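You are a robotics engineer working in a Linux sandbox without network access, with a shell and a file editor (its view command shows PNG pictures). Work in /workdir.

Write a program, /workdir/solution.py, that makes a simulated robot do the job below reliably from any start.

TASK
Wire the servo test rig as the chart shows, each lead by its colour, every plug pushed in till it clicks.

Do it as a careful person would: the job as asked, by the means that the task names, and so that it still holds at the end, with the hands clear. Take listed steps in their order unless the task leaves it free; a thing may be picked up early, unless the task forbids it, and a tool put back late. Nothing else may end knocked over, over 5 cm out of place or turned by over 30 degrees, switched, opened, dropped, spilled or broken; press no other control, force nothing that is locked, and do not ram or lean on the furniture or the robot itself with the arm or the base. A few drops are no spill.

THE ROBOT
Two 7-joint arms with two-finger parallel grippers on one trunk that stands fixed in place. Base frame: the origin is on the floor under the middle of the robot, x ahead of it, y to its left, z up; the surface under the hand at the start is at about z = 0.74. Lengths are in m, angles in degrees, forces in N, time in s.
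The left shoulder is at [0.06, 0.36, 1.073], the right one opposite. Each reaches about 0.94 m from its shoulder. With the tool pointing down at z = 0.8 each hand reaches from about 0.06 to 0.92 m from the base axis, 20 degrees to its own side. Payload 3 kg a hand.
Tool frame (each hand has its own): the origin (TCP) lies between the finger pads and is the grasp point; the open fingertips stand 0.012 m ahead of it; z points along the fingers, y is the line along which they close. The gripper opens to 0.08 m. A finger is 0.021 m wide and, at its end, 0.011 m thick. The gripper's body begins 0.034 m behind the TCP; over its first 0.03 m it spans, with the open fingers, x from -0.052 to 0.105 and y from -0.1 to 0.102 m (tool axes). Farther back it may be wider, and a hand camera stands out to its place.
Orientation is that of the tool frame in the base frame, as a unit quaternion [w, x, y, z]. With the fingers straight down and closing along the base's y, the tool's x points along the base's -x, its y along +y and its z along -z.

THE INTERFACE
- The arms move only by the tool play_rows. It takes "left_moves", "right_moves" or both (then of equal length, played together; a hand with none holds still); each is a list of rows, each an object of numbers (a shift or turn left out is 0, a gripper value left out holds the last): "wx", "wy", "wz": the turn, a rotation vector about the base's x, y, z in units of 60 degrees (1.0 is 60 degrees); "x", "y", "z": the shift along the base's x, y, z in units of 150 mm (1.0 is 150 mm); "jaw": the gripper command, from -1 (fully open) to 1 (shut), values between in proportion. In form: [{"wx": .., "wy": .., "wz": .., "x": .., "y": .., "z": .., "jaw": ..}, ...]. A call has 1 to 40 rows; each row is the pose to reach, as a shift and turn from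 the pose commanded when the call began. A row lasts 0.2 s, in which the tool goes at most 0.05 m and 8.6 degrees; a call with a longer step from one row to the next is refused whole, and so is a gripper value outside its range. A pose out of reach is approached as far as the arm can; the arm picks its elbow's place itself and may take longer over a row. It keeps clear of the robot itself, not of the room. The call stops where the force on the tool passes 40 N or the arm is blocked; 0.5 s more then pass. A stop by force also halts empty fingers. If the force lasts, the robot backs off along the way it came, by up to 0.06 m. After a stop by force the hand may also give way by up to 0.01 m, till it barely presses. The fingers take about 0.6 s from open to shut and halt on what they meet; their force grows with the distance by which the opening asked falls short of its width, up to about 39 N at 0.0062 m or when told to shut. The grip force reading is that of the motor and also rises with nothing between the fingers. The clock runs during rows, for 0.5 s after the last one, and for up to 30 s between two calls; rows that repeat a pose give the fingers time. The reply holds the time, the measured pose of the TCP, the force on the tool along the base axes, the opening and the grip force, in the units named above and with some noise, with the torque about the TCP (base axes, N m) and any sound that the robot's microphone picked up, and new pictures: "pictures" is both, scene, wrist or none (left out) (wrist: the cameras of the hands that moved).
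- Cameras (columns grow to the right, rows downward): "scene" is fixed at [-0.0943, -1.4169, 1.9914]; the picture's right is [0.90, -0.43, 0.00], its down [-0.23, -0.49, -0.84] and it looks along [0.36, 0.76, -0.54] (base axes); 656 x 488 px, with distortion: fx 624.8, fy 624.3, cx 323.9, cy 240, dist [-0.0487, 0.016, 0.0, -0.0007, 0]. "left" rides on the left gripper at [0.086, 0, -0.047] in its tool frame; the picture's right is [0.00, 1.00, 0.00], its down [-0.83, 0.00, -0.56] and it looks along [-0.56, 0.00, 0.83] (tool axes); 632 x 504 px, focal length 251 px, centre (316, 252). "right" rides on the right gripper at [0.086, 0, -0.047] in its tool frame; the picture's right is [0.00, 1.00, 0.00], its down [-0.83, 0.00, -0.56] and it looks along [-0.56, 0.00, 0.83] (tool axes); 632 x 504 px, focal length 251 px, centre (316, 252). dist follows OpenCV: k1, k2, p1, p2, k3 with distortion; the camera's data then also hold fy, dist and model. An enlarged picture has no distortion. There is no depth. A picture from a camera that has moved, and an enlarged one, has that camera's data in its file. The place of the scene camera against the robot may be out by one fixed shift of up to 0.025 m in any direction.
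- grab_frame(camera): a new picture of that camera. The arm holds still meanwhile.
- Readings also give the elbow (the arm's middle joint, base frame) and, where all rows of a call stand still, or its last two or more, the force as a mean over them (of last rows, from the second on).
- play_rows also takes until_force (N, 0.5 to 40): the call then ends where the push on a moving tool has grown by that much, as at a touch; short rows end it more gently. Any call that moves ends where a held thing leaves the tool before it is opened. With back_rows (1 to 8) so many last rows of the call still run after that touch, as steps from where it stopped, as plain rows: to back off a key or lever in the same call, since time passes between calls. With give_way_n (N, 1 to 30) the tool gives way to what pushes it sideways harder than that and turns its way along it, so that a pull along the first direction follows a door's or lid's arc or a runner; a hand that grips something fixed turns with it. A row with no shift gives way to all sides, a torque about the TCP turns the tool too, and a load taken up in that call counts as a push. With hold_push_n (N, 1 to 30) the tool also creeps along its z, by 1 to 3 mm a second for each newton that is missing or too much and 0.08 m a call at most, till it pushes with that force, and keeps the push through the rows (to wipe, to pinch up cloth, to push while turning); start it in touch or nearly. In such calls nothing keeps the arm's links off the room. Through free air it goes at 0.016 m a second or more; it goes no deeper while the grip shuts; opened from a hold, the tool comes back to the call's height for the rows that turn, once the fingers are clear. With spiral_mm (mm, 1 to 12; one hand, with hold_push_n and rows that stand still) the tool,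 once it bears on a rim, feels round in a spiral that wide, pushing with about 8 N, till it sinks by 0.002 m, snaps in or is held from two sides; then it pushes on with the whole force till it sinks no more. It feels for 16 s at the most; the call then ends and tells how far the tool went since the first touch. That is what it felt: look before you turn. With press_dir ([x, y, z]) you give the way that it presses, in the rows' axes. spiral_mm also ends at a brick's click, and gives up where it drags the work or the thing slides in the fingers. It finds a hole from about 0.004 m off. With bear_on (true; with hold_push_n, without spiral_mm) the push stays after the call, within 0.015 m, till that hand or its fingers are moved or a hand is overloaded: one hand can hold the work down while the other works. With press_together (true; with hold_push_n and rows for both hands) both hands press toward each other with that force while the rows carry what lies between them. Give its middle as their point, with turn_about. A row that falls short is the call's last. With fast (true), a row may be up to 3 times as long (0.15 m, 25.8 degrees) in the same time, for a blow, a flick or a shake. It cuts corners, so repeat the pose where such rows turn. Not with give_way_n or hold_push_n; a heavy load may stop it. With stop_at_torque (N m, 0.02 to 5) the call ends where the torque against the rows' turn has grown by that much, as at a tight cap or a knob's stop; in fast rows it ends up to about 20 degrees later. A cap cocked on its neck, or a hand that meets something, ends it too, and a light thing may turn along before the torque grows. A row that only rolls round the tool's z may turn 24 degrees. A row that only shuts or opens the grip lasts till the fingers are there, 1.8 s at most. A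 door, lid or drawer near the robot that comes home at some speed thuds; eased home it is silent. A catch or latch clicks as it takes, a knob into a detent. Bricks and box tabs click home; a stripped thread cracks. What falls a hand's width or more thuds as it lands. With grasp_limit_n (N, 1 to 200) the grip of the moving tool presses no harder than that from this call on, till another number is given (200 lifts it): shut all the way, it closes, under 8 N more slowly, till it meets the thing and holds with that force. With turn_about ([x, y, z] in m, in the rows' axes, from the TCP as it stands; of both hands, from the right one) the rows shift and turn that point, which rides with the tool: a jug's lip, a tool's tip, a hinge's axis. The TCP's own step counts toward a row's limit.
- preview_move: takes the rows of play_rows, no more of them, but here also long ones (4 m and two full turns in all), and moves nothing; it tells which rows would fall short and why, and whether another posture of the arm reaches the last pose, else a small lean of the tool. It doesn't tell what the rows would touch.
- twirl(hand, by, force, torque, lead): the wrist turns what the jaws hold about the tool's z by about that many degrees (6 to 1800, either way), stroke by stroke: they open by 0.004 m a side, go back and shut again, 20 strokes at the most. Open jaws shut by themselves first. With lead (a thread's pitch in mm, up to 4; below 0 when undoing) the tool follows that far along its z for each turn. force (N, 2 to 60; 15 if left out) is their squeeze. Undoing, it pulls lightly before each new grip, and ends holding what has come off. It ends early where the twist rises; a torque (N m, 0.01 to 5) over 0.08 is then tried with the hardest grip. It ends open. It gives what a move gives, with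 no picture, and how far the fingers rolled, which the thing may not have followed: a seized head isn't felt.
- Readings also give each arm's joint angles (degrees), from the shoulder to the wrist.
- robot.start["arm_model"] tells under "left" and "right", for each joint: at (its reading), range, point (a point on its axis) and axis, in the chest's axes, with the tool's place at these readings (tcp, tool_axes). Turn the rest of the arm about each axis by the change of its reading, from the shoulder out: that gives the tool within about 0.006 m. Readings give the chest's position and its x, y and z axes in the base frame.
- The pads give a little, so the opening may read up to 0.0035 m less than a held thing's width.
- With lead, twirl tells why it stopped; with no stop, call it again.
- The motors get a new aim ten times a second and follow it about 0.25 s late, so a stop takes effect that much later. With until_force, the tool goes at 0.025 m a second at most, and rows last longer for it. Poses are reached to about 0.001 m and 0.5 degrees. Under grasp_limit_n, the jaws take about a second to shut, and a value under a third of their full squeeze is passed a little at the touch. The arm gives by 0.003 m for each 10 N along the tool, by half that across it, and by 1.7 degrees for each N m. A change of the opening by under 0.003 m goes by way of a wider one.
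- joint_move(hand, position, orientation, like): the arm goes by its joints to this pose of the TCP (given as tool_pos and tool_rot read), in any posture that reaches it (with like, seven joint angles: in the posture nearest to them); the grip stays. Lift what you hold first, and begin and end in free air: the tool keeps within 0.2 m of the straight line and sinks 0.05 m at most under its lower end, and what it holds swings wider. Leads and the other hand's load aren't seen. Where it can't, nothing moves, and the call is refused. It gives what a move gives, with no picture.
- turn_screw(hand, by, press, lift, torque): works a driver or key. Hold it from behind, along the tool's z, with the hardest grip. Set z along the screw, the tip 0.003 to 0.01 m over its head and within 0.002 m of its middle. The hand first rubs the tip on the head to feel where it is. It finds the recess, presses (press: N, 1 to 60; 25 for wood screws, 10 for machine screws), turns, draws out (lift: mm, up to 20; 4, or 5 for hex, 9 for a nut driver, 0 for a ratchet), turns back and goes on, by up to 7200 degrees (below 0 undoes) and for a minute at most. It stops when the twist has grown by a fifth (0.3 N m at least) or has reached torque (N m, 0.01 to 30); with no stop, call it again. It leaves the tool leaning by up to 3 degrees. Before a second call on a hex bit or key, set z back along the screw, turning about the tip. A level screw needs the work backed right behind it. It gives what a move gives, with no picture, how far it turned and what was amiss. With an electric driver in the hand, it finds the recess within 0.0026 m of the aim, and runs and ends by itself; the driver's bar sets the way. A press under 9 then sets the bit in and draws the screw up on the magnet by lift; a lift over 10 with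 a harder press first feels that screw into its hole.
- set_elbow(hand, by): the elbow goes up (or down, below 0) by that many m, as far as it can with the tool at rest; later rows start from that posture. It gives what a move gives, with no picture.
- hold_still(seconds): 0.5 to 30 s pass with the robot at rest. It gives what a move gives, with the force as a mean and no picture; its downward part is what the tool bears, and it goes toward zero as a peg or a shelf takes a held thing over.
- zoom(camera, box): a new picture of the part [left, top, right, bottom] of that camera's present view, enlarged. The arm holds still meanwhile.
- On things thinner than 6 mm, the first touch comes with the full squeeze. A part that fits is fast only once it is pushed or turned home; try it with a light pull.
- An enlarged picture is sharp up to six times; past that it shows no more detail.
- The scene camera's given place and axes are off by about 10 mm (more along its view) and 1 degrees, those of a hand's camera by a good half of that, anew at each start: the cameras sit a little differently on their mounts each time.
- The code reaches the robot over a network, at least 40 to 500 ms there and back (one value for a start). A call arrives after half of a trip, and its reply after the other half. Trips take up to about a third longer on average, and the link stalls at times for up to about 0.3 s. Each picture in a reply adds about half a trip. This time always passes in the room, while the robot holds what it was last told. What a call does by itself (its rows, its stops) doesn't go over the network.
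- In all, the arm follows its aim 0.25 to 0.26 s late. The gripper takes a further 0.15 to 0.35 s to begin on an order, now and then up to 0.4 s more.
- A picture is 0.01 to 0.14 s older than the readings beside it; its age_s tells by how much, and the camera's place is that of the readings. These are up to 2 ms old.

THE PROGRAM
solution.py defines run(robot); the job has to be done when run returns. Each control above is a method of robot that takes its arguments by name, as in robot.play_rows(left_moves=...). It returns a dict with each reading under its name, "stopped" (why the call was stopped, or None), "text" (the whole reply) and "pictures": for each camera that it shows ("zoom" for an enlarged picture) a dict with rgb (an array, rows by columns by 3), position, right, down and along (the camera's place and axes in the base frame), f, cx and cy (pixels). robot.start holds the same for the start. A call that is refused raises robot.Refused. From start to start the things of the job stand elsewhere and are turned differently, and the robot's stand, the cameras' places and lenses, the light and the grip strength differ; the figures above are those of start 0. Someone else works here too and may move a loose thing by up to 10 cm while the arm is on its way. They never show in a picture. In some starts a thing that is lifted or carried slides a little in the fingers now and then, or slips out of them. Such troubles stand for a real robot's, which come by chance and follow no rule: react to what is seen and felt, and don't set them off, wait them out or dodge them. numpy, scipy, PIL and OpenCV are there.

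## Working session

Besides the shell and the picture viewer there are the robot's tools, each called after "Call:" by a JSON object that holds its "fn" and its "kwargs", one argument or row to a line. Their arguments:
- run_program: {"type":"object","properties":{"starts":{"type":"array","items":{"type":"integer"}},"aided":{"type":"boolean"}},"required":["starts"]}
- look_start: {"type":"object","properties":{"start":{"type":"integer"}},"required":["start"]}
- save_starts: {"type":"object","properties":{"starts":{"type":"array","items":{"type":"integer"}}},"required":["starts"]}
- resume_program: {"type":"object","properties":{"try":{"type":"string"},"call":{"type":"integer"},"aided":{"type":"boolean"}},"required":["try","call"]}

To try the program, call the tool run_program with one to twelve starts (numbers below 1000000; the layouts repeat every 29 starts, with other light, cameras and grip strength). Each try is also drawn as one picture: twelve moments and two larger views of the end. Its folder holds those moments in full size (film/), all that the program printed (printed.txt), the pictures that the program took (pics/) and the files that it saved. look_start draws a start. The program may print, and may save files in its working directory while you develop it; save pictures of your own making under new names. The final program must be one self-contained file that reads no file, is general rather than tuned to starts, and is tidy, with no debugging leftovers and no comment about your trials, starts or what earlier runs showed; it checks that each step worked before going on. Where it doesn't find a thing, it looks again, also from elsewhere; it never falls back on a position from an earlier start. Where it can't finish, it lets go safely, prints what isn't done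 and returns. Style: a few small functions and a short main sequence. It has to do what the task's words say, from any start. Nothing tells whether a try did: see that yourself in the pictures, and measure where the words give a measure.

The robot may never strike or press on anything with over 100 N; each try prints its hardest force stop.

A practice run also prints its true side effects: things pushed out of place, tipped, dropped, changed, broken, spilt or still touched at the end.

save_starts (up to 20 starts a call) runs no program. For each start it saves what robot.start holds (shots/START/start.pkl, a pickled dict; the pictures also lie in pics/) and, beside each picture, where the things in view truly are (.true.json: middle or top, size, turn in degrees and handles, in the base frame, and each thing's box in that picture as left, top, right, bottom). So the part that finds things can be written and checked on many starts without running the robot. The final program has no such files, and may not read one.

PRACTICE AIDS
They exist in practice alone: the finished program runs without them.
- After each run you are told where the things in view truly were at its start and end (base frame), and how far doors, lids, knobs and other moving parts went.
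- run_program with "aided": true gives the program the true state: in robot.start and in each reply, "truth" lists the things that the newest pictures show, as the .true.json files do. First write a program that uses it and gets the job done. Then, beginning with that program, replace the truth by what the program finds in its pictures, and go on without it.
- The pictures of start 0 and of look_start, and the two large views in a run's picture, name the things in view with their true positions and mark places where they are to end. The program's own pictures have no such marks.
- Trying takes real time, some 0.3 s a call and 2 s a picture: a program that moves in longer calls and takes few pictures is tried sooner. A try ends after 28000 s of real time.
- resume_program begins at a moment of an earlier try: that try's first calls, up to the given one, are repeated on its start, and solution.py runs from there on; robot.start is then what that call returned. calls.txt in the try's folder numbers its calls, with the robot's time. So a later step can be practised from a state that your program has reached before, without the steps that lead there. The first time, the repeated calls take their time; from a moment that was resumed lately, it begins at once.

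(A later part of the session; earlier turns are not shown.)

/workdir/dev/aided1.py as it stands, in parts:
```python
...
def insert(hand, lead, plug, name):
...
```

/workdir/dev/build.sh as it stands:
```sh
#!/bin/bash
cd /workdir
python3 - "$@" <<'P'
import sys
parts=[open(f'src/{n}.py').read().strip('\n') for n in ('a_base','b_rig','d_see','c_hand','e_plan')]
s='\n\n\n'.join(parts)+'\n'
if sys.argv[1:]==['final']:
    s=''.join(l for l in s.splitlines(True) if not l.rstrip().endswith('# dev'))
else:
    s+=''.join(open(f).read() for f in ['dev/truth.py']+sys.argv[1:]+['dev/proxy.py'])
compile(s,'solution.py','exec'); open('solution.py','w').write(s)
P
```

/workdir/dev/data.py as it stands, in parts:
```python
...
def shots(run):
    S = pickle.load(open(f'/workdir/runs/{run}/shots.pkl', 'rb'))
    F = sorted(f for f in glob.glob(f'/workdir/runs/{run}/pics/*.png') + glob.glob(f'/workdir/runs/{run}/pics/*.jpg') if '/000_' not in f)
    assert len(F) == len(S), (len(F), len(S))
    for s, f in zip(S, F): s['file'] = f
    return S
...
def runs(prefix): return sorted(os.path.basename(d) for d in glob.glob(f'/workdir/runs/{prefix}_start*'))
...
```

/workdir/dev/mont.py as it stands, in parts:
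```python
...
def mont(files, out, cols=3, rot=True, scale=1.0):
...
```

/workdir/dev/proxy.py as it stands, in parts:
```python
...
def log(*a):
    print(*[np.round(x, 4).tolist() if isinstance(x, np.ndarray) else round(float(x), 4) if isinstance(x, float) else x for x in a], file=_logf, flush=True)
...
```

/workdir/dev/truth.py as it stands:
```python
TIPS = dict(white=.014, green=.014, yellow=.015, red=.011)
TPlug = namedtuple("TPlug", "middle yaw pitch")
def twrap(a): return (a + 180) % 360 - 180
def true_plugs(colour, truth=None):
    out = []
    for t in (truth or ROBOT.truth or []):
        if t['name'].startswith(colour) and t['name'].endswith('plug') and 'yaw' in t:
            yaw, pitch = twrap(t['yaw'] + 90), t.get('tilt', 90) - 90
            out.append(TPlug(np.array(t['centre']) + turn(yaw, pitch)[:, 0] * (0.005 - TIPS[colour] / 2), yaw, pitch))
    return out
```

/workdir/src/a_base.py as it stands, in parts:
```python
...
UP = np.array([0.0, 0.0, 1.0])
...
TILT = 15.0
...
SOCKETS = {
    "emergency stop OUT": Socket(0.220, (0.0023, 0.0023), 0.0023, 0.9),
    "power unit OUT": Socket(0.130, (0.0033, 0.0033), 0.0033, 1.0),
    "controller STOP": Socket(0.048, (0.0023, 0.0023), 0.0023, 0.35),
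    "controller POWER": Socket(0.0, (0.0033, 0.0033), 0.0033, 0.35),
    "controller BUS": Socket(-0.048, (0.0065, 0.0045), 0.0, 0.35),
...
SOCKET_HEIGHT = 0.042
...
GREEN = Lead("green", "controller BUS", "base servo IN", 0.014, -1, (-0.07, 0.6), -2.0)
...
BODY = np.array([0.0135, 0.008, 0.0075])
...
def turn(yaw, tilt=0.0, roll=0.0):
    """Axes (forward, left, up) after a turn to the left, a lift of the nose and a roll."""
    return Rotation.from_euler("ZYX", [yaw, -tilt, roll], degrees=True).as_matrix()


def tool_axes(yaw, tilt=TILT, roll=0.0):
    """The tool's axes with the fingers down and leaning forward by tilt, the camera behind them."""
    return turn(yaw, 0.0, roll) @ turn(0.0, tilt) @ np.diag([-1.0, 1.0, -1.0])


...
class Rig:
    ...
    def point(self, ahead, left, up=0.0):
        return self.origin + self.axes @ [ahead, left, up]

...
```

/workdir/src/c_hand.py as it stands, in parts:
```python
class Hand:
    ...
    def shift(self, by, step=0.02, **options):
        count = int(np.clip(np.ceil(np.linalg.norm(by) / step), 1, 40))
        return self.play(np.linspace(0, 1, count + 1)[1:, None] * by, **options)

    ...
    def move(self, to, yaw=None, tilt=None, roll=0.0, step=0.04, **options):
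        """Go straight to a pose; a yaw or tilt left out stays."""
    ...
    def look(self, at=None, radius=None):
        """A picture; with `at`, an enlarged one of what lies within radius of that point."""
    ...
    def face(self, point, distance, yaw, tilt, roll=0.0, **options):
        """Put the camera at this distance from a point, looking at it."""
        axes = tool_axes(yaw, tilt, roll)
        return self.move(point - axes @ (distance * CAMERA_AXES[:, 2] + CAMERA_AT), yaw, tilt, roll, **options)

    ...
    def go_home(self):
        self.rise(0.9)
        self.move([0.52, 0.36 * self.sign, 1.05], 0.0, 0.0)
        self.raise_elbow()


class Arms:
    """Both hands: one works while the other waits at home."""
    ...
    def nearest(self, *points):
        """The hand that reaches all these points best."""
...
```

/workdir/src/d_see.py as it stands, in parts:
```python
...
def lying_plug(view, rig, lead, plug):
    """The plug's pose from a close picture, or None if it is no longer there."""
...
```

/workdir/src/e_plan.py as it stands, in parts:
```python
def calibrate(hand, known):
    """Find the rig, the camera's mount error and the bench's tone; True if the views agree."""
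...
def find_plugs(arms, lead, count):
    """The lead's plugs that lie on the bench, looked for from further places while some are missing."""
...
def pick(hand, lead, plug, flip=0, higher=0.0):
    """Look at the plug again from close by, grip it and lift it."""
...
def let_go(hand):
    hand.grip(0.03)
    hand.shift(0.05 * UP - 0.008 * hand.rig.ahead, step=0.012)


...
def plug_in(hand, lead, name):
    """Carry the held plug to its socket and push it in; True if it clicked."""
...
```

View /workdir/pics/m.png

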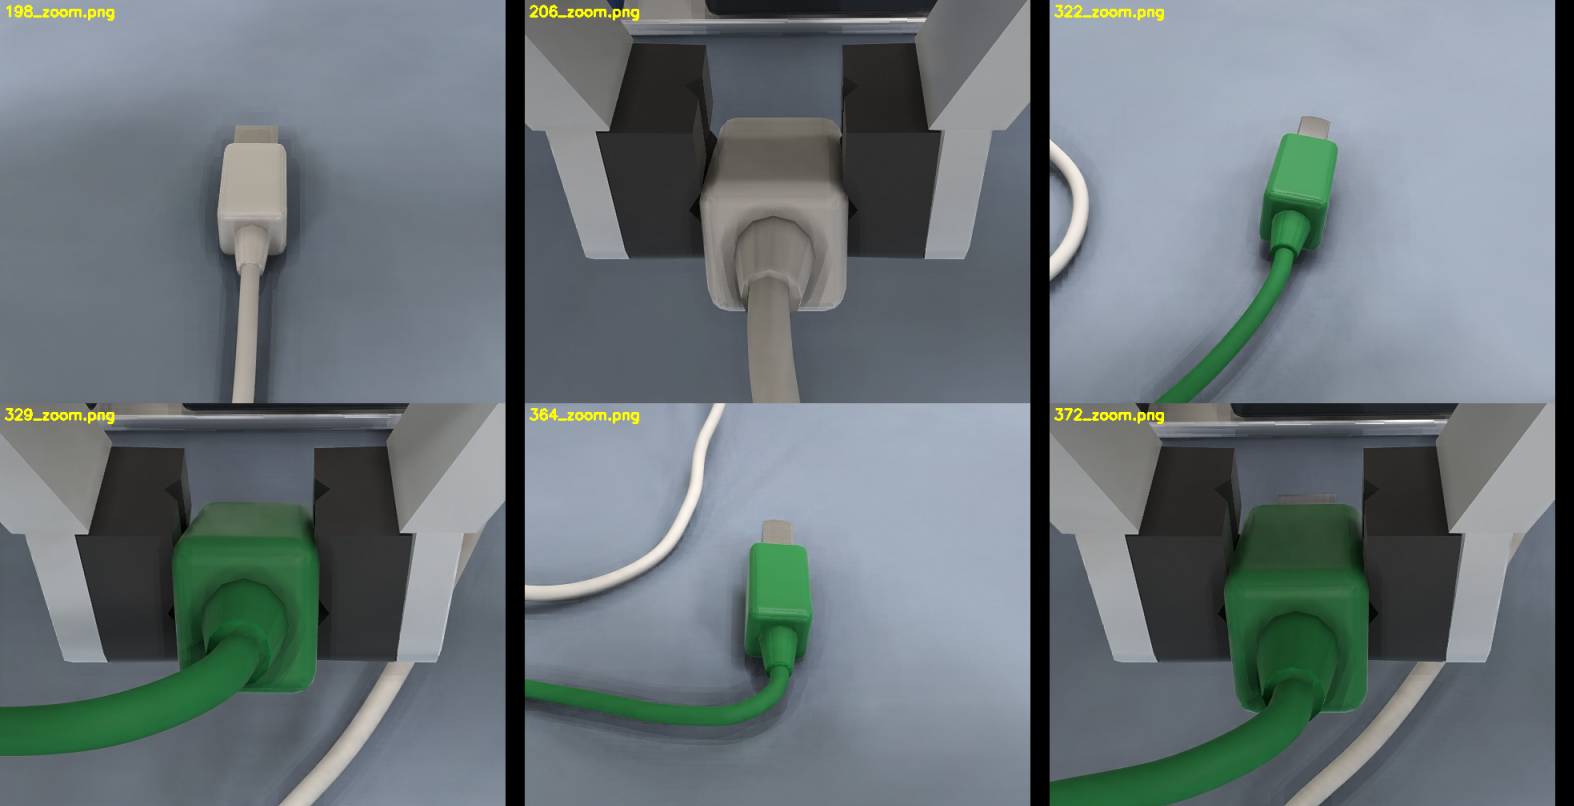

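```bash
cd /workdir; cat > dev/x1.py <<'E'
def run(robot):
    arms = Arms(robot)
    hand = arms.nearest([0.7, -0.4, 0.8]); calibrate(hand, None); rig = hand.rig
    arms.idle.rig, arms.idle.bench_tone = rig, hand.bench_tone
    lead = GREEN
    plugs = sorted(find_plugs(arms, lead, 2), key=lambda p: -p.middle[1])
    which = int(robot.start['pictures']['left']['rgb'].sum()) % 2
    log('which', which)
    plug = plugs[which]
    pick(hand, lead, plug, 0, 0.0)
    obs = arms.idle
    obs.face(np.array([0.54, -0.1, 0.84]), 0.40, -70, 25)
    over = plug.middle - 0.11 * turn(plug.yaw)[:, 0]
    for h in (0.2, 0.3, 0.4):
        hand.move(over + h * UP, None, TILT, step=0.015)
        obs.look()
    first = SOCKETS[lead.first].left
    for k, (out, h) in enumerate(((0.08, 0.4), (0.09, 0.29), (0.24, 0.21), (0.36, 0.045))):
        hand.move(rig.point(-0.28, first + lead.side * out, h - SOCKET_HEIGHT), 90 * lead.side, TILT, step=0.015)
        if k != 2: obs.look()
    hand.shift((hand.rig.bench + 0.018 - hand.tcp[2]) * UP, until_force=5)
    let_go(hand)
    obs.go_home()
    ps = find_plugs(arms, lead, 2)
    p = max(ps, key=lambda p: p.middle[1])
    hand.look(p.middle, 0.04)
E
dev/build.sh dev/x1.py
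```

```text
(no output)
```

Call:
{"fn": "run_program", "kwargs": {
  "starts": [12,41,302,17],
  "aided": true
}}

```text
start 12: the program ran to its end; ended at 75 s after 47 calls; force stops 0; side effects: none; picture: runs/014_start12/film.png
truly, at the start (base frame, m): yellow stop lead middle [0.588, 0.145, 0.743]; yellow stop plug middle [0.693, 0.141, 0.747], turned -104.0 degrees; yellow stop plug middle [0.677, 0.091, 0.747], turned -107.0 degrees; red power lead middle [0.519, 0.175, 0.744]; red power plug middle [0.624, 0.174, 0.747], turned -104.0 degrees; red power plug middle [0.606, 0.125, 0.748], turned -105.0 degrees; green bus lead middle [0.579, -0.091, 0.745]; green bus plug middle [0.68, -0.135, 0.747], turned -124.0 degrees; green bus plug middle [0.639, -0.169, 0.747], turned -125.0 degrees; white bus lead middle [0.584, -0.037, 0.744]; white bus plug middle [0.655, 0.034, 0.747], turned -62.0 degrees; white bus plug middle [0.688, -0.008, 0.747], turned -62.0 degrees; green trial ball middle [0.715, -0.395, 0.758], turned 90.0 degrees; orange jaw middle [0.566, -0.486, 0.748], turned 120.0 degrees; red trial ball middle [0.715, -0.445, 0.758], turned 90.0 degrees; white jaw middle [0.628, -0.487, 0.748], turned 120.0 degrees
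truly, at the end (base frame, m): yellow stop lead middle [0.588, 0.145, 0.743]; yellow stop plug middle [0.693, 0.141, 0.747], turned -104.0 degrees; yellow stop plug middle [0.677, 0.091, 0.747], turned -107.0 degrees; red power lead middle [0.519, 0.175, 0.744]; red power plug middle [0.624, 0.174, 0.747], turned -104.0 degrees; red power plug middle [0.606, 0.125, 0.748], turned -105.0 degrees; green bus lead middle [0.52, -0.185, 0.744]; green bus plug middle [0.484, -0.348, 0.749], turned 168.0 degrees; green bus plug middle [0.477, -0.024, 0.747], turned 18.0 degrees; white bus lead middle [0.575, -0.017, 0.743]; white bus plug middle [0.66, 0.037, 0.747], turned -75.0 degrees; white bus plug middle [0.683, -0.01, 0.747], turned -74.0 degrees; green trial ball middle [0.715, -0.395, 0.758], turned 90.0 degrees; red trial ball middle [0.715, -0.445, 0.758], turned 90.0 degrees

start 41: the program ran to its end; ended at 76 s after 47 calls; force stops 0; side effects: none; picture: runs/014_start41/film.png
truly, at the start (base frame, m): yellow stop lead middle [0.588, 0.145, 0.743]; yellow stop plug middle [0.693, 0.141, 0.747], turned -104.0 degrees; yellow stop plug middle [0.677, 0.091, 0.747], turned -107.0 degrees; red power lead middle [0.519, 0.175, 0.744]; red power plug middle [0.624, 0.174, 0.747], turned -104.0 degrees; red power plug middle [0.606, 0.125, 0.748], turned -105.0 degrees; green bus lead middle [0.579, -0.091, 0.745]; green bus plug middle [0.68, -0.135, 0.747], turned -124.0 degrees; green bus plug middle [0.639, -0.169, 0.747], turned -125.0 degrees; white bus lead middle [0.584, -0.037, 0.744]; white bus plug middle [0.655, 0.034, 0.747], turned -62.0 degrees; white bus plug middle [0.688, -0.008, 0.747], turned -62.0 degrees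; green trial ball middle [0.715, -0.395, 0.758], turned 90.0 degrees; red trial ball middle [0.715, -0.445, 0.758], turned 90.0 degrees; white jaw middle [0.628, -0.487, 0.748], turned 120.0 degrees; orange jaw middle [0.566, -0.486, 0.748], turned 120.0 degrees
truly, at the end (base frame, m): yellow stop lead middle [0.588, 0.145, 0.743]; yellow stop plug middle [0.693, 0.141, 0.747], turned -104.0 degrees; yellow stop plug middle [0.677, 0.091, 0.747], turned -107.0 degrees; red power lead middle [0.519, 0.175, 0.744]; red power plug middle [0.624, 0.174, 0.747], turned -104.0 degrees; red power plug middle [0.606, 0.125, 0.748], turned -105.0 degrees; green bus lead middle [0.517, -0.186, 0.744]; green bus plug middle [0.484, -0.349, 0.749], turned 170.0 degrees; green bus plug middle [0.472, -0.027, 0.747], turned 17.0 degrees; white bus lead middle [0.575, -0.021, 0.743]; white bus plug middle [0.657, 0.036, 0.747], turned -74.0 degrees; white bus plug middle [0.684, -0.009, 0.747], turned -75.0 degrees; green trial ball middle [0.715, -0.395, 0.758], turned 90.0 degrees; red trial ball middle [0.715, -0.445, 0.758], turned 90.0 degrees

start 302: the program ran to its end; ended at 68 s after 47 calls; force stops 0; side effects: none; picture: runs/014_start302/film.png
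truly, at the start (base frame, m): yellow stop lead middle [0.588, 0.145, 0.743]; yellow stop plug middle [0.693, 0.141, 0.747], turned -104.0 degrees; yellow stop plug middle [0.677, 0.091, 0.747], turned -107.0 degrees; red power lead middle [0.519, 0.175, 0.744]; red power plug middle [0.624, 0.174, 0.747], turned -104.0 degrees; red power plug middle [0.606, 0.125, 0.748], turned -105.0 degrees; green bus lead middle [0.579, -0.091, 0.745]; green bus plug middle [0.68, -0.135, 0.747], turned -124.0 degrees; green bus plug middle [0.639, -0.169, 0.747], turned -125.0 degrees; white bus lead middle [0.584, -0.037, 0.744]; white bus plug middle [0.655, 0.034, 0.747], turned -62.0 degrees; white bus plug middle [0.688, -0.008, 0.747], turned -62.0 degrees; green trial ball middle [0.715, -0.395, 0.758], turned 90.0 degrees; nut pack middle [0.915, 0.455, 0.757], turned -92.0 degrees; orange jaw middle [0.566, -0.486, 0.748], turned 120.0 degrees
truly, at the end (base frame, m): yellow stop lead middle [0.588, 0.145, 0.743]; yellow stop plug middle [0.693, 0.141, 0.747], turned -104.0 degrees; yellow stop plug middle [0.677, 0.091, 0.747], turned -107.0 degrees; red power lead middle [0.519, 0.175, 0.744]; red power plug middle [0.624, 0.174, 0.747], turned -104.0 degrees; red power plug middle [0.606, 0.125, 0.748], turned -105.0 degrees; green bus lead middle [0.52, -0.186, 0.744]; green bus plug middle [0.486, -0.349, 0.749], turned 167.0 degrees; green bus plug middle [0.473, -0.027, 0.747], turned 19.0 degrees; white bus lead middle [0.577, -0.022, 0.743]; white bus plug middle [0.66, 0.036, 0.747], turned -71.0 degrees; white bus plug middle [0.683, -0.01, 0.747], turned -72.0 degrees; green trial ball middle [0.715, -0.395, 0.758], turned 90.0 degrees; red trial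 ball middle [0.715, -0.445, 0.758], turned 90.0 degrees

start 17: the program ran to its end; ended at 77 s after 47 calls; force stops 0; side effects: none; picture: runs/014_start17/film.png
truly, at the start (base frame, m): yellow stop lead middle [0.564, 0.032, 0.743]; yellow stop plug middle [0.659, 0.077, 0.747], turned -79.0 degrees; yellow stop plug middle [0.668, 0.026, 0.747], turned -79.0 degrees; red power lead middle [0.526, 0.21, 0.743]; red power plug middle [0.628, 0.21, 0.747], turned -105.0 degrees; red power plug middle [0.615, 0.16, 0.747], turned -105.0 degrees; green bus lead middle [0.588, -0.138, 0.743]; green bus plug middle [0.686, -0.17, 0.747], turned -119.0 degrees; green bus plug middle [0.662, -0.213, 0.747], turned -122.0 degrees; white bus lead middle [0.614, -0.077, 0.745]; white bus plug middle [0.712, -0.046, 0.747], turned -86.0 degrees; white bus plug middle [0.719, -0.096, 0.747], turned -90.0 degrees
truly, at the end (base frame, m): yellow stop lead middle [0.564, 0.032, 0.743]; yellow stop plug middle [0.659, 0.077, 0.747], turned -79.0 degrees; yellow stop plug middle [0.668, 0.026, 0.747], turned -79.0 degrees; red power lead middle [0.526, 0.21, 0.743]; red power plug middle [0.628, 0.21, 0.747], turned -105.0 degrees; red power plug middle [0.615, 0.16, 0.747], turned -105.0 degrees; green bus lead middle [0.452, -0.235, 0.744]; green bus plug middle [0.5, -0.077, 0.747], turned -22.0 degrees; green bus plug middle [0.486, -0.398, 0.749], turned -169.0 degrees; white bus lead middle [0.615, -0.08, 0.743]; white bus plug middle [0.712, -0.046, 0.747], turned -86.0 degrees; white bus plug middle [0.719, -0.097, 0.747], turned -87.0 degrees; green trial ball middle [0.715, -0.445, 0.758], turned 90.0 degrees; red trial ball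 middle [0.715, -0.495, 0.758], turned 90.0 degrees
```

```bash
cd /workdir; grep -H -E 'which|!' runs/014_*/log.txt | cut -c1-200; python3 - <<'E'
import sys; sys.path.insert(0,'dev')
from data import *; from mont import mont
F=[]
for r in runs('014'):
    S=shots(r); F+=[S[i]['file'] for i in (-7,-6,-4,-2,-1)]
mont(F,'pics/m.png',5,True,0.56)
E
```

```text
runs/014_start12/log.txt:which 0
runs/014_start12/log.txt:   ! 34 ['right hand out of reach, approached as far as the arm can: row 2 (row 2: the arm would meet the other arm; short by 0.005 m and 0.0 degrees)']
runs/014_start17/log.txt:which 1
runs/014_start302/log.txt:which 0
runs/014_start302/log.txt:   ! 34 ['right hand out of reach, approached as far as the arm can: row 2 (row 2: the arm would meet the other arm; short by 0.005 m and 0.0 degrees)']
runs/014_start41/log.txt:which 0
runs/014_start41/log.txt:   ! 34 ['right hand out of reach, approached as far as the arm can: row 3 (row 3: the arm would meet the other arm; short by 0.015 m and 0.0 degrees)']
```

View /workdir/pics/m.png

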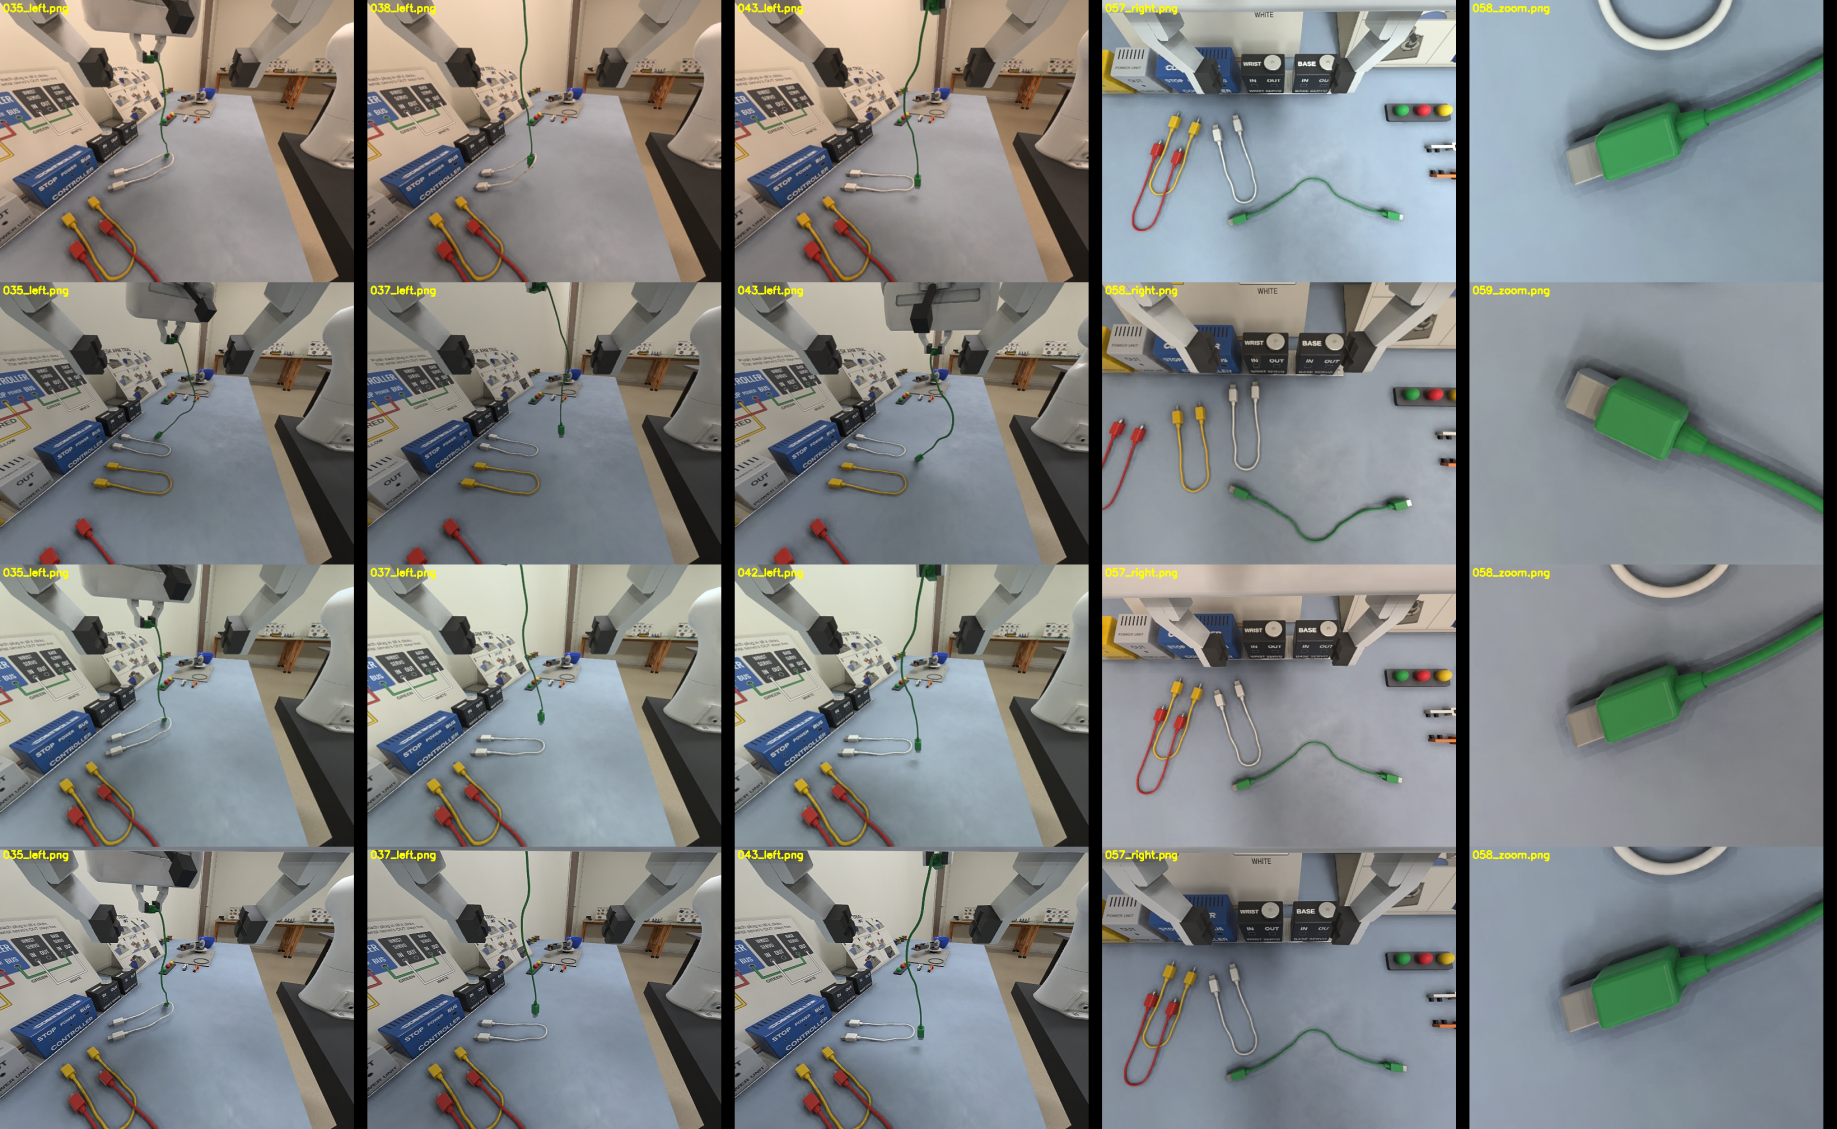

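```bash
cd /workdir; cat > dev/x1.py <<'E'
def roll_over(hand, lead, plug, way, lead_by=0.0, push=4, far=0.02):
    yaw = plug.yaw
    hand.move(plug.middle + turn(yaw) @ [-0.02, 0, 0.08], yaw, TILT, opening=0.034)
    plug = lying_plug(hand.look(plug.middle, 0.05), hand.rig, lead, plug)
    if plug is None: return None
    yaw, roll = plug.yaw, 12.0 * way
    side = way * turn(yaw)[:, 1]
    axes = tool_axes(yaw, 0.0, roll)
    edge = min((axes @ [0, y, 0.012] for y in (-0.011, 0.011)), key=lambda e: e[2])
    tcp = plug.middle + BODY[2] * UP + lead_by * side - edge
    hand.move(tcp + 0.015 * UP, yaw, 0.0, roll, opening=0.0)
    hand.shift(-0.02 * UP, step=0.002, until_force=2)
    log('touch', hand.tcp - tcp, hand.force, edge @ side)
    hand.shift(far * side, step=0.001, hold_push_n=push)
    log('rolled', (hand.tcp - tcp) @ side, hand.tcp - tcp, hand.force)
    hand.shift(0.04 * UP)
    return plug._replace(middle=plug.middle + 0.014 * side)

def run(robot):
    arms = Arms(robot)
    hand = arms.nearest([0.7, -0.4, 0.8]); calibrate(hand, None); rig = hand.rig
    arms.idle.rig, arms.idle.bench_tone = rig, hand.bench_tone
    lead = GREEN
    plugs = sorted(find_plugs(arms, lead, 2), key=lambda p: -p.middle[1])
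    plug = plugs[1]
    pick(hand, lead, plug, 0, 0.0)
    over = plug.middle - 0.11 * turn(plug.yaw)[:, 0]
    for h in (0.2, 0.4):
        hand.move(over + h * UP, None, TILT, step=0.015)
    first = SOCKETS[lead.first].left
    for k, (out, h) in enumerate(((0.08, 0.4), (0.09, 0.29), (0.24, 0.21), (0.36, 0.045))):
        hand.move(rig.point(-0.28, first + lead.side * out, h - SOCKET_HEIGHT), 90 * lead.side, TILT, step=0.015)
    hand.shift((hand.rig.bench + 0.018 - hand.tcp[2]) * UP, until_force=5)
    let_go(hand)
    ps = find_plugs(arms, lead, 2)
    p = max(ps, key=lambda p: p.middle[1])
    way = 1 if robot.start['pictures']['left']['rgb'].sum() % 2 else -1
    log('way', way)
    for k in range(2):
        p = roll_over(hand, lead, p, way)
    ps = find_plugs(arms, lead, 2)
    p = max(ps, key=lambda p: p.middle[1])
    pick(hand, lead, p); plug_in(hand, lead, lead.first); let_go(hand)
E
dev/build.sh dev/x1.py
```

```text
(no output)
```

Call:
{"fn": "run_program", "kwargs": {
  "starts": [12,70,99],
  "aided": true
}}

```text
start 12: the program ran to its end; ended at 128 s after 69 calls; force stops 0; side effects: none; picture: runs/015_start12/film.png
truly, at the start (base frame, m): yellow stop lead middle [0.588, 0.145, 0.743]; yellow stop plug middle [0.693, 0.141, 0.747], turned -104.0 degrees; yellow stop plug middle [0.677, 0.091, 0.747], turned -107.0 degrees; red power lead middle [0.519, 0.175, 0.744]; red power plug middle [0.624, 0.174, 0.747], turned -104.0 degrees; red power plug middle [0.606, 0.125, 0.748], turned -105.0 degrees; green bus lead middle [0.579, -0.091, 0.745]; green bus plug middle [0.68, -0.135, 0.747], turned -124.0 degrees; green bus plug middle [0.639, -0.169, 0.747], turned -125.0 degrees; white bus lead middle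 [0.584, -0.037, 0.744]; white bus plug middle [0.655, 0.034, 0.747], turned -62.0 degrees; white bus plug middle [0.688, -0.008, 0.747], turned -62.0 degrees; green trial ball middle [0.715, -0.395, 0.758], turned 90.0 degrees; orange jaw middle [0.566, -0.486, 0.748], turned 120.0 degrees; red trial ball middle [0.715, -0.445, 0.758], turned 90.0 degrees; white jaw middle [0.628, -0.487, 0.748], turned 120.0 degrees
truly, at the end (base frame, m): yellow stop lead middle [0.588, 0.145, 0.743]; yellow stop plug middle [0.693, 0.141, 0.747], turned -104.0 degrees; yellow stop plug middle [0.677, 0.091, 0.747], turned -107.0 degrees; red power lead middle [0.519, 0.175, 0.744]; red power plug middle [0.624, 0.174, 0.747], turned -104.0 degrees; red power plug middle [0.606, 0.125, 0.748], turned -105.0 degrees; green bus lead middle [0.596, -0.033, 0.756]; green bus plug middle [0.753, 0.017, 0.782], turned -90.0 degrees; green bus plug middle [0.52, -0.174, 0.748], turned 179.0 degrees; white bus lead middle [0.55, -0.076, 0.76]; white bus plug middle [0.621, -0.001, 0.749], turned -136.0 degrees; white bus plug middle [0.626, -0.016, 0.748], turned -64.0 degrees; green trial ball middle [0.715, -0.395, 0.758], turned 90.0 degrees

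start 70: the program ran to its end; ended at 136 s after 82 calls; force stops 0; side effects: none; picture: runs/015_start70/film.png
truly, at the start (base frame, m): yellow stop lead middle [0.588, 0.145, 0.743]; yellow stop plug middle [0.692, 0.141, 0.747], turned -104.0 degrees; yellow stop plug middle [0.677, 0.092, 0.747], turned -107.0 degrees; red power lead middle [0.519, 0.175, 0.744]; red power plug middle [0.624, 0.174, 0.747], turned -104.0 degrees; red power plug middle [0.606, 0.125, 0.748], turned -104.0 degrees; green bus lead middle [0.579, -0.091, 0.745]; green bus plug middle [0.68, -0.135, 0.747], turned -124.0 degrees; green bus plug middle [0.639, -0.169, 0.747], turned -125.0 degrees; white bus lead middle [0.584, -0.037, 0.744]; white bus plug middle [0.655, 0.034, 0.747], turned -62.0 degrees; white bus plug middle [0.688, -0.008, 0.747], turned -62.0 degrees; green trial ball middle [0.715, -0.395, 0.758], turned 90.0 degrees; red trial ball middle [0.715, -0.445, 0.758], turned 90.0 degrees; orange jaw middle [0.567, -0.486, 0.748], turned 120.0 degrees; white jaw middle [0.628, -0.487, 0.748], turned 120.0 degrees
truly, at the end (base frame, m): yellow stop lead middle [0.588, 0.145, 0.743]; yellow stop plug middle [0.692, 0.141, 0.747], turned -104.0 degrees; yellow stop plug middle [0.677, 0.092, 0.747], turned -107.0 degrees; red power lead middle [0.519, 0.175, 0.744]; red power plug middle [0.624, 0.174, 0.747], turned -104.0 degrees; red power plug middle [0.606, 0.125, 0.748], turned -104.0 degrees; green bus lead middle [0.603, -0.04, 0.759]; green bus plug middle [0.753, 0.017, 0.782], turned -90.0 degrees; green bus plug middle [0.528, -0.186, 0.748], turned 162.0 degrees; white bus lead middle [0.515, -0.048, 0.756]; white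 bus plug middle [0.598, 0.011, 0.749], turned -141.0 degrees; white bus plug middle [0.605, -0.006, 0.748], turned 65.0 degrees; green trial ball middle [0.715, -0.395, 0.758], turned 90.0 degrees

start 99: the program ran to its end; ended at 112 s after 62 calls; force stops 0; side effects: none; picture: runs/015_start99/film.png
truly, at the start (base frame, m): yellow stop lead middle [0.588, 0.145, 0.743]; yellow stop plug middle [0.693, 0.141, 0.747], turned -104.0 degrees; yellow stop plug middle [0.677, 0.091, 0.747], turned -107.0 degrees; red power lead middle [0.519, 0.175, 0.744]; red power plug middle [0.624, 0.174, 0.747], turned -104.0 degrees; red power plug middle [0.606, 0.125, 0.748], turned -105.0 degrees; green bus lead middle [0.579, -0.091, 0.745]; green bus plug middle [0.68, -0.135, 0.747], turned -124.0 degrees; green bus plug middle [0.639, -0.169, 0.747], turned -125.0 degrees; white bus lead middle [0.584, -0.037, 0.744]; white bus plug middle [0.655, 0.034, 0.747], turned -62.0 degrees; white bus plug middle [0.688, -0.008, 0.747], turned -62.0 degrees; green trial ball middle [0.715, -0.395, 0.758], turned 90.0 degrees; orange jaw middle [0.566, -0.486, 0.748], turned 120.0 degrees
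truly, at the end (base frame, m): yellow stop lead middle [0.588, 0.145, 0.743]; yellow stop plug middle [0.693, 0.141, 0.747], turned -104.0 degrees; yellow stop plug middle [0.677, 0.091, 0.747], turned -107.0 degrees; red power lead middle [0.519, 0.175, 0.744]; red power plug middle [0.624, 0.174, 0.747], turned -104.0 degrees; red power plug middle [0.606, 0.125, 0.748], turned -105.0 degrees; green bus lead middle [0.601, -0.047, 0.759]; green bus plug middle [0.753, 0.017, 0.782], turned -90.0 degrees; green bus plug middle [0.524, -0.194, 0.748], turned 166.0 degrees; white bus lead middle [0.499, -0.09, 0.744]; white bus plug middle [0.572, -0.018, 0.747], turned -59.0 degrees; white bus plug middle [0.59, -0.045, 0.748], turned -46.0 degrees
```

```bash
cd /workdir; for r in runs/015_*; do echo $r; grep -v calib $r/log.txt | cut -c1-170; done; python3 - <<'E'
import sys; sys.path.insert(0,'dev')
from data import *; from mont import mont
F=[]
for r in runs('015'):
    S=shots(r); k=[i for i,s in enumerate(S) if s['who'][1]=='roll_over']
    F+=[S[k[0]-1]['file']]+[S[i]['file'] for i in k]+[S[k[-1]+1]['file']]+[[s for s in S if s['who'][1]=='pick'][-1]['file']]
mont(F,'pics/m.png',5,True,0.56)
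E
```

```text
runs/015_start12
find 18 green 2 [(0.98, -88, -198, -34), (0.99, -129, -232, -34)]
   grasp 23 right [0.6328, -0.1652, 0.7558] yaw -34.8077 ok True [0.0003, 0.0006, 0.0006] width 0.0151
find 37 green 2 [(0.99, -266, -92, 70), (0.99, -283, -412, -72)]
way -1
touch [-0.0004, -0.0007, -0.0001] [-0.2, 0.5, 0.4] -0.0083
rolled 0.0197 [0.0183, -0.0073, -0.002] [0.5, 0.4, 0.6]
touch [-0.0004, 0.0006, -0.0002] [0.2, 0.8, 0.9] -0.0083
rolled 0.0193 [0.0176, -0.0077, 0.0] [-1.4, 0.4, 3.3]
find 52 green 2 [(0.99, -240, -103, 63), (0.99, -283, -412, -68)]
   close look 54 0.7308 Plug(middle=array([ 0.52566317, -0.03974053,  0.74734748]), yaw=np.float64(63.086048332194565), pitch=0.0)
   grasp 57 right [0.5241, -0.0429, 0.7558] yaw 63.086 ok False [0.0006, -0.0002, 0.0022] width 0.0147
   held 61 right 0.9995 0.0147 16.9104 [0.0041, -0.0002, -0.0099]
   push 67 controller BUS True [-0.0004, 0.0, 0.0004] 0.0147
real time 215 calls 69 pictures 15 elbow 0.3653
runs/015_start70
find 32 green 2 [(0.98, -87, -200, -34), (0.99, -128, -233, -34)]
   grasp 37 right [0.6335, -0.1647, 0.7556] yaw -34.9396 ok True [0.0007, 0.0025, -0.0006] width 0.0154
find 51 green 2 [(0.98, -276, -103, 60), (0.98, -282, -413, -65)]
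way 1
touch [0.0005, 0.0015, 0.0002] [0.7, 0.1, 0.7] -0.0083
rolled 0.0224 [-0.0189, 0.0121, -0.0102] [-0.3, -0.1, 0.2]
touch [0.0018, 0.0019, 0.0003] [0.6, 1.1, -0.1] -0.0083
rolled 0.0198 [-0.0167, 0.0109, -0.0] [-1.1, 0.5, 1.0]
find 66 green 2 [(0.99, -290, -99, 67), (0.98, -282, -412, -63)]
   grasp 71 right [0.4738, -0.0345, 0.7556] yaw 66.0762 ok True [-0.0011, 0.0011, 0.0006] width 0.0153
   held 75 right 0.9874 0.0153 15.7509 [0.0033, 0.0005, -0.0087]
   push 80 controller BUS True [-0.0012, 0.0001, 0.0005] 0.0153
real time 230 calls 82 pictures 22 elbow 0.3632
runs/015_start99
find 18 green 2 [(0.99, -88, -198, -34), (0.99, -129, -232, -34)]
   grasp 23 right [0.6334, -0.1648, 0.7556] yaw -34.8491 ok True [-0.0001, 0.0002, 0.0001] width 0.0153
find 37 green 2 [(0.98, -240, -159, 18), (0.99, -284, -413, -53)]
way 1
touch [0.0002, 0.0009, 0.0037] [-0.3, -0.1, 0.2] -0.0083
rolled 0.0234 [-0.0076, 0.0222, -0.0094] [0.1, -0.1, 0.6]
find 48 green 2 [(0.98, -233, -164, 24), (0.99, -286, -406, -49)]
   grasp 53 right [0.5297, -0.1004, 0.7556] yaw 22.8165 ok True [0.0005, -0.0003, 0.0009] width 0.0157
   held 57 right 0.9755 0.0157 20.2926 [0.0053, 0.0003, -0.0068]
   push 60 controller BUS True [-0.0006, -0.0, -0.0002] 0.0157
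real time 195 calls 62 pictures 15 elbow 0.3606
```

View /workdir/pics/m.png

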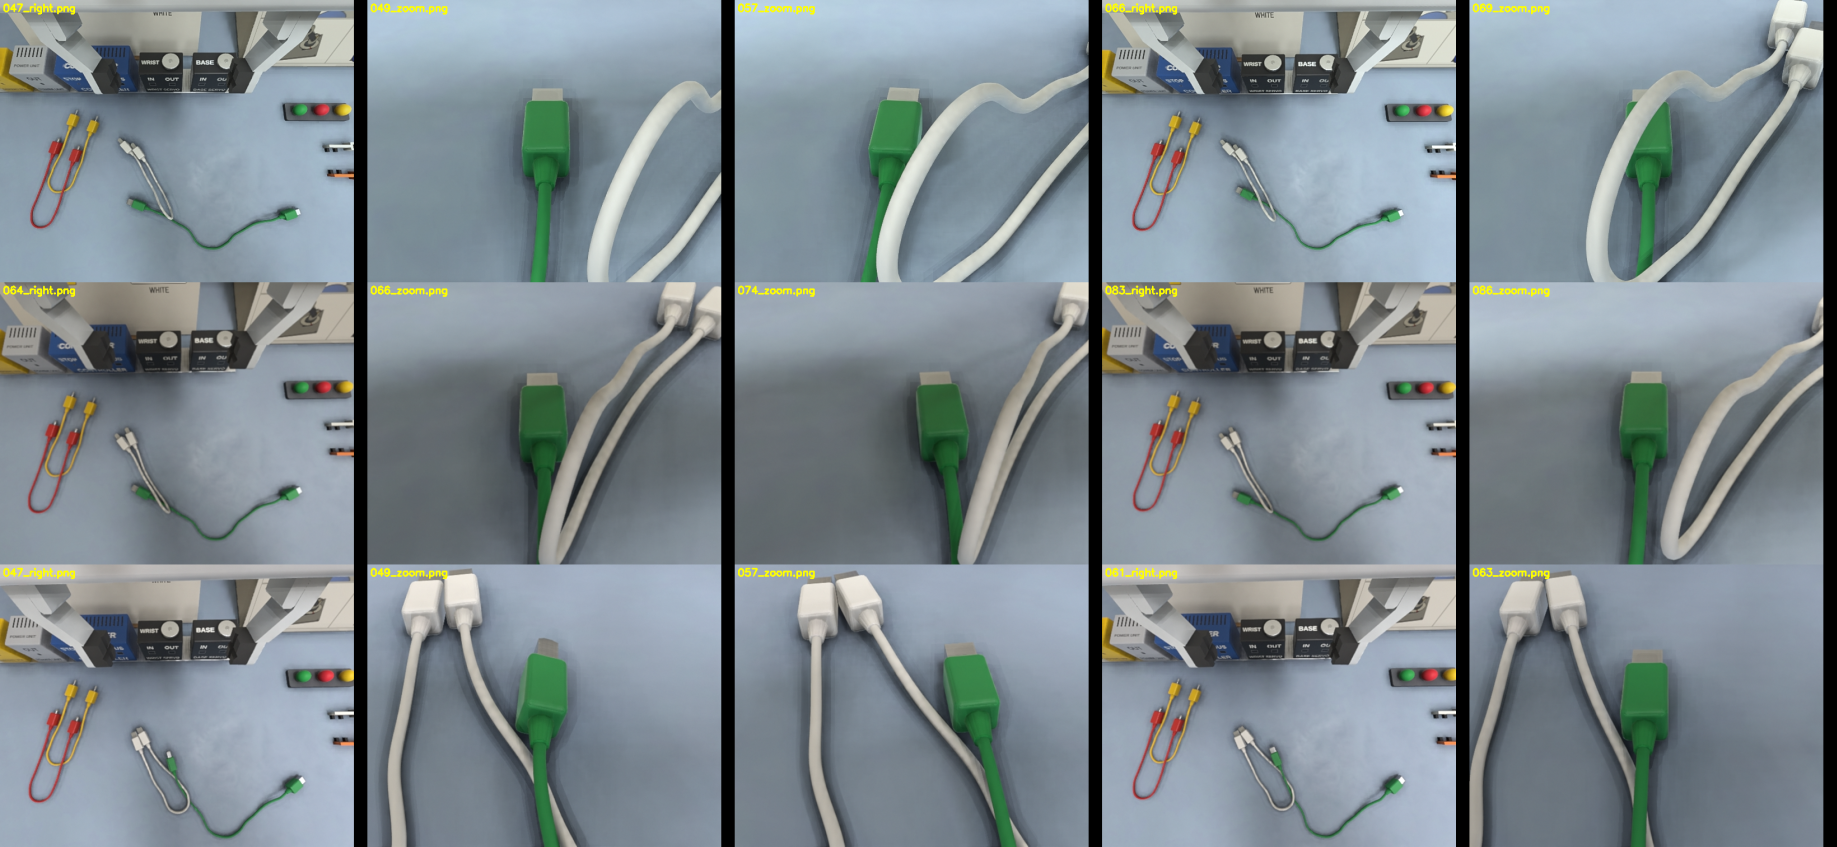

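```bash
cd /workdir; python3 - <<'E'
import sys; sys.path.insert(0,'dev')
from data import *; from mont import mont
F=[]
for r,ks in (('010_start13',(3,4,5,6)),('011_start103',(3,4,5,6)),('010_start17',(0,1,2,8)),('010_start15',(2,5,6,8))):
    S=[s for s in shots(r) if 'find_plugs' in s['who'][1:3] and s['kind']!='zoom']
    for k in ks:
        im=cv2.rotate(cv2.imread(S[k]['file']),cv2.ROTATE_180)[150:500,90:546]
        cv2.putText(im,f'{r} {k}',(5,20),0,.6,(0,255,255),2); F.append(im)
cv2.imwrite('pics/m.png',np.vstack([np.hstack(F[i:i+4]) for i in range(0,16,4)]))
E
```

```text
(no output)
```

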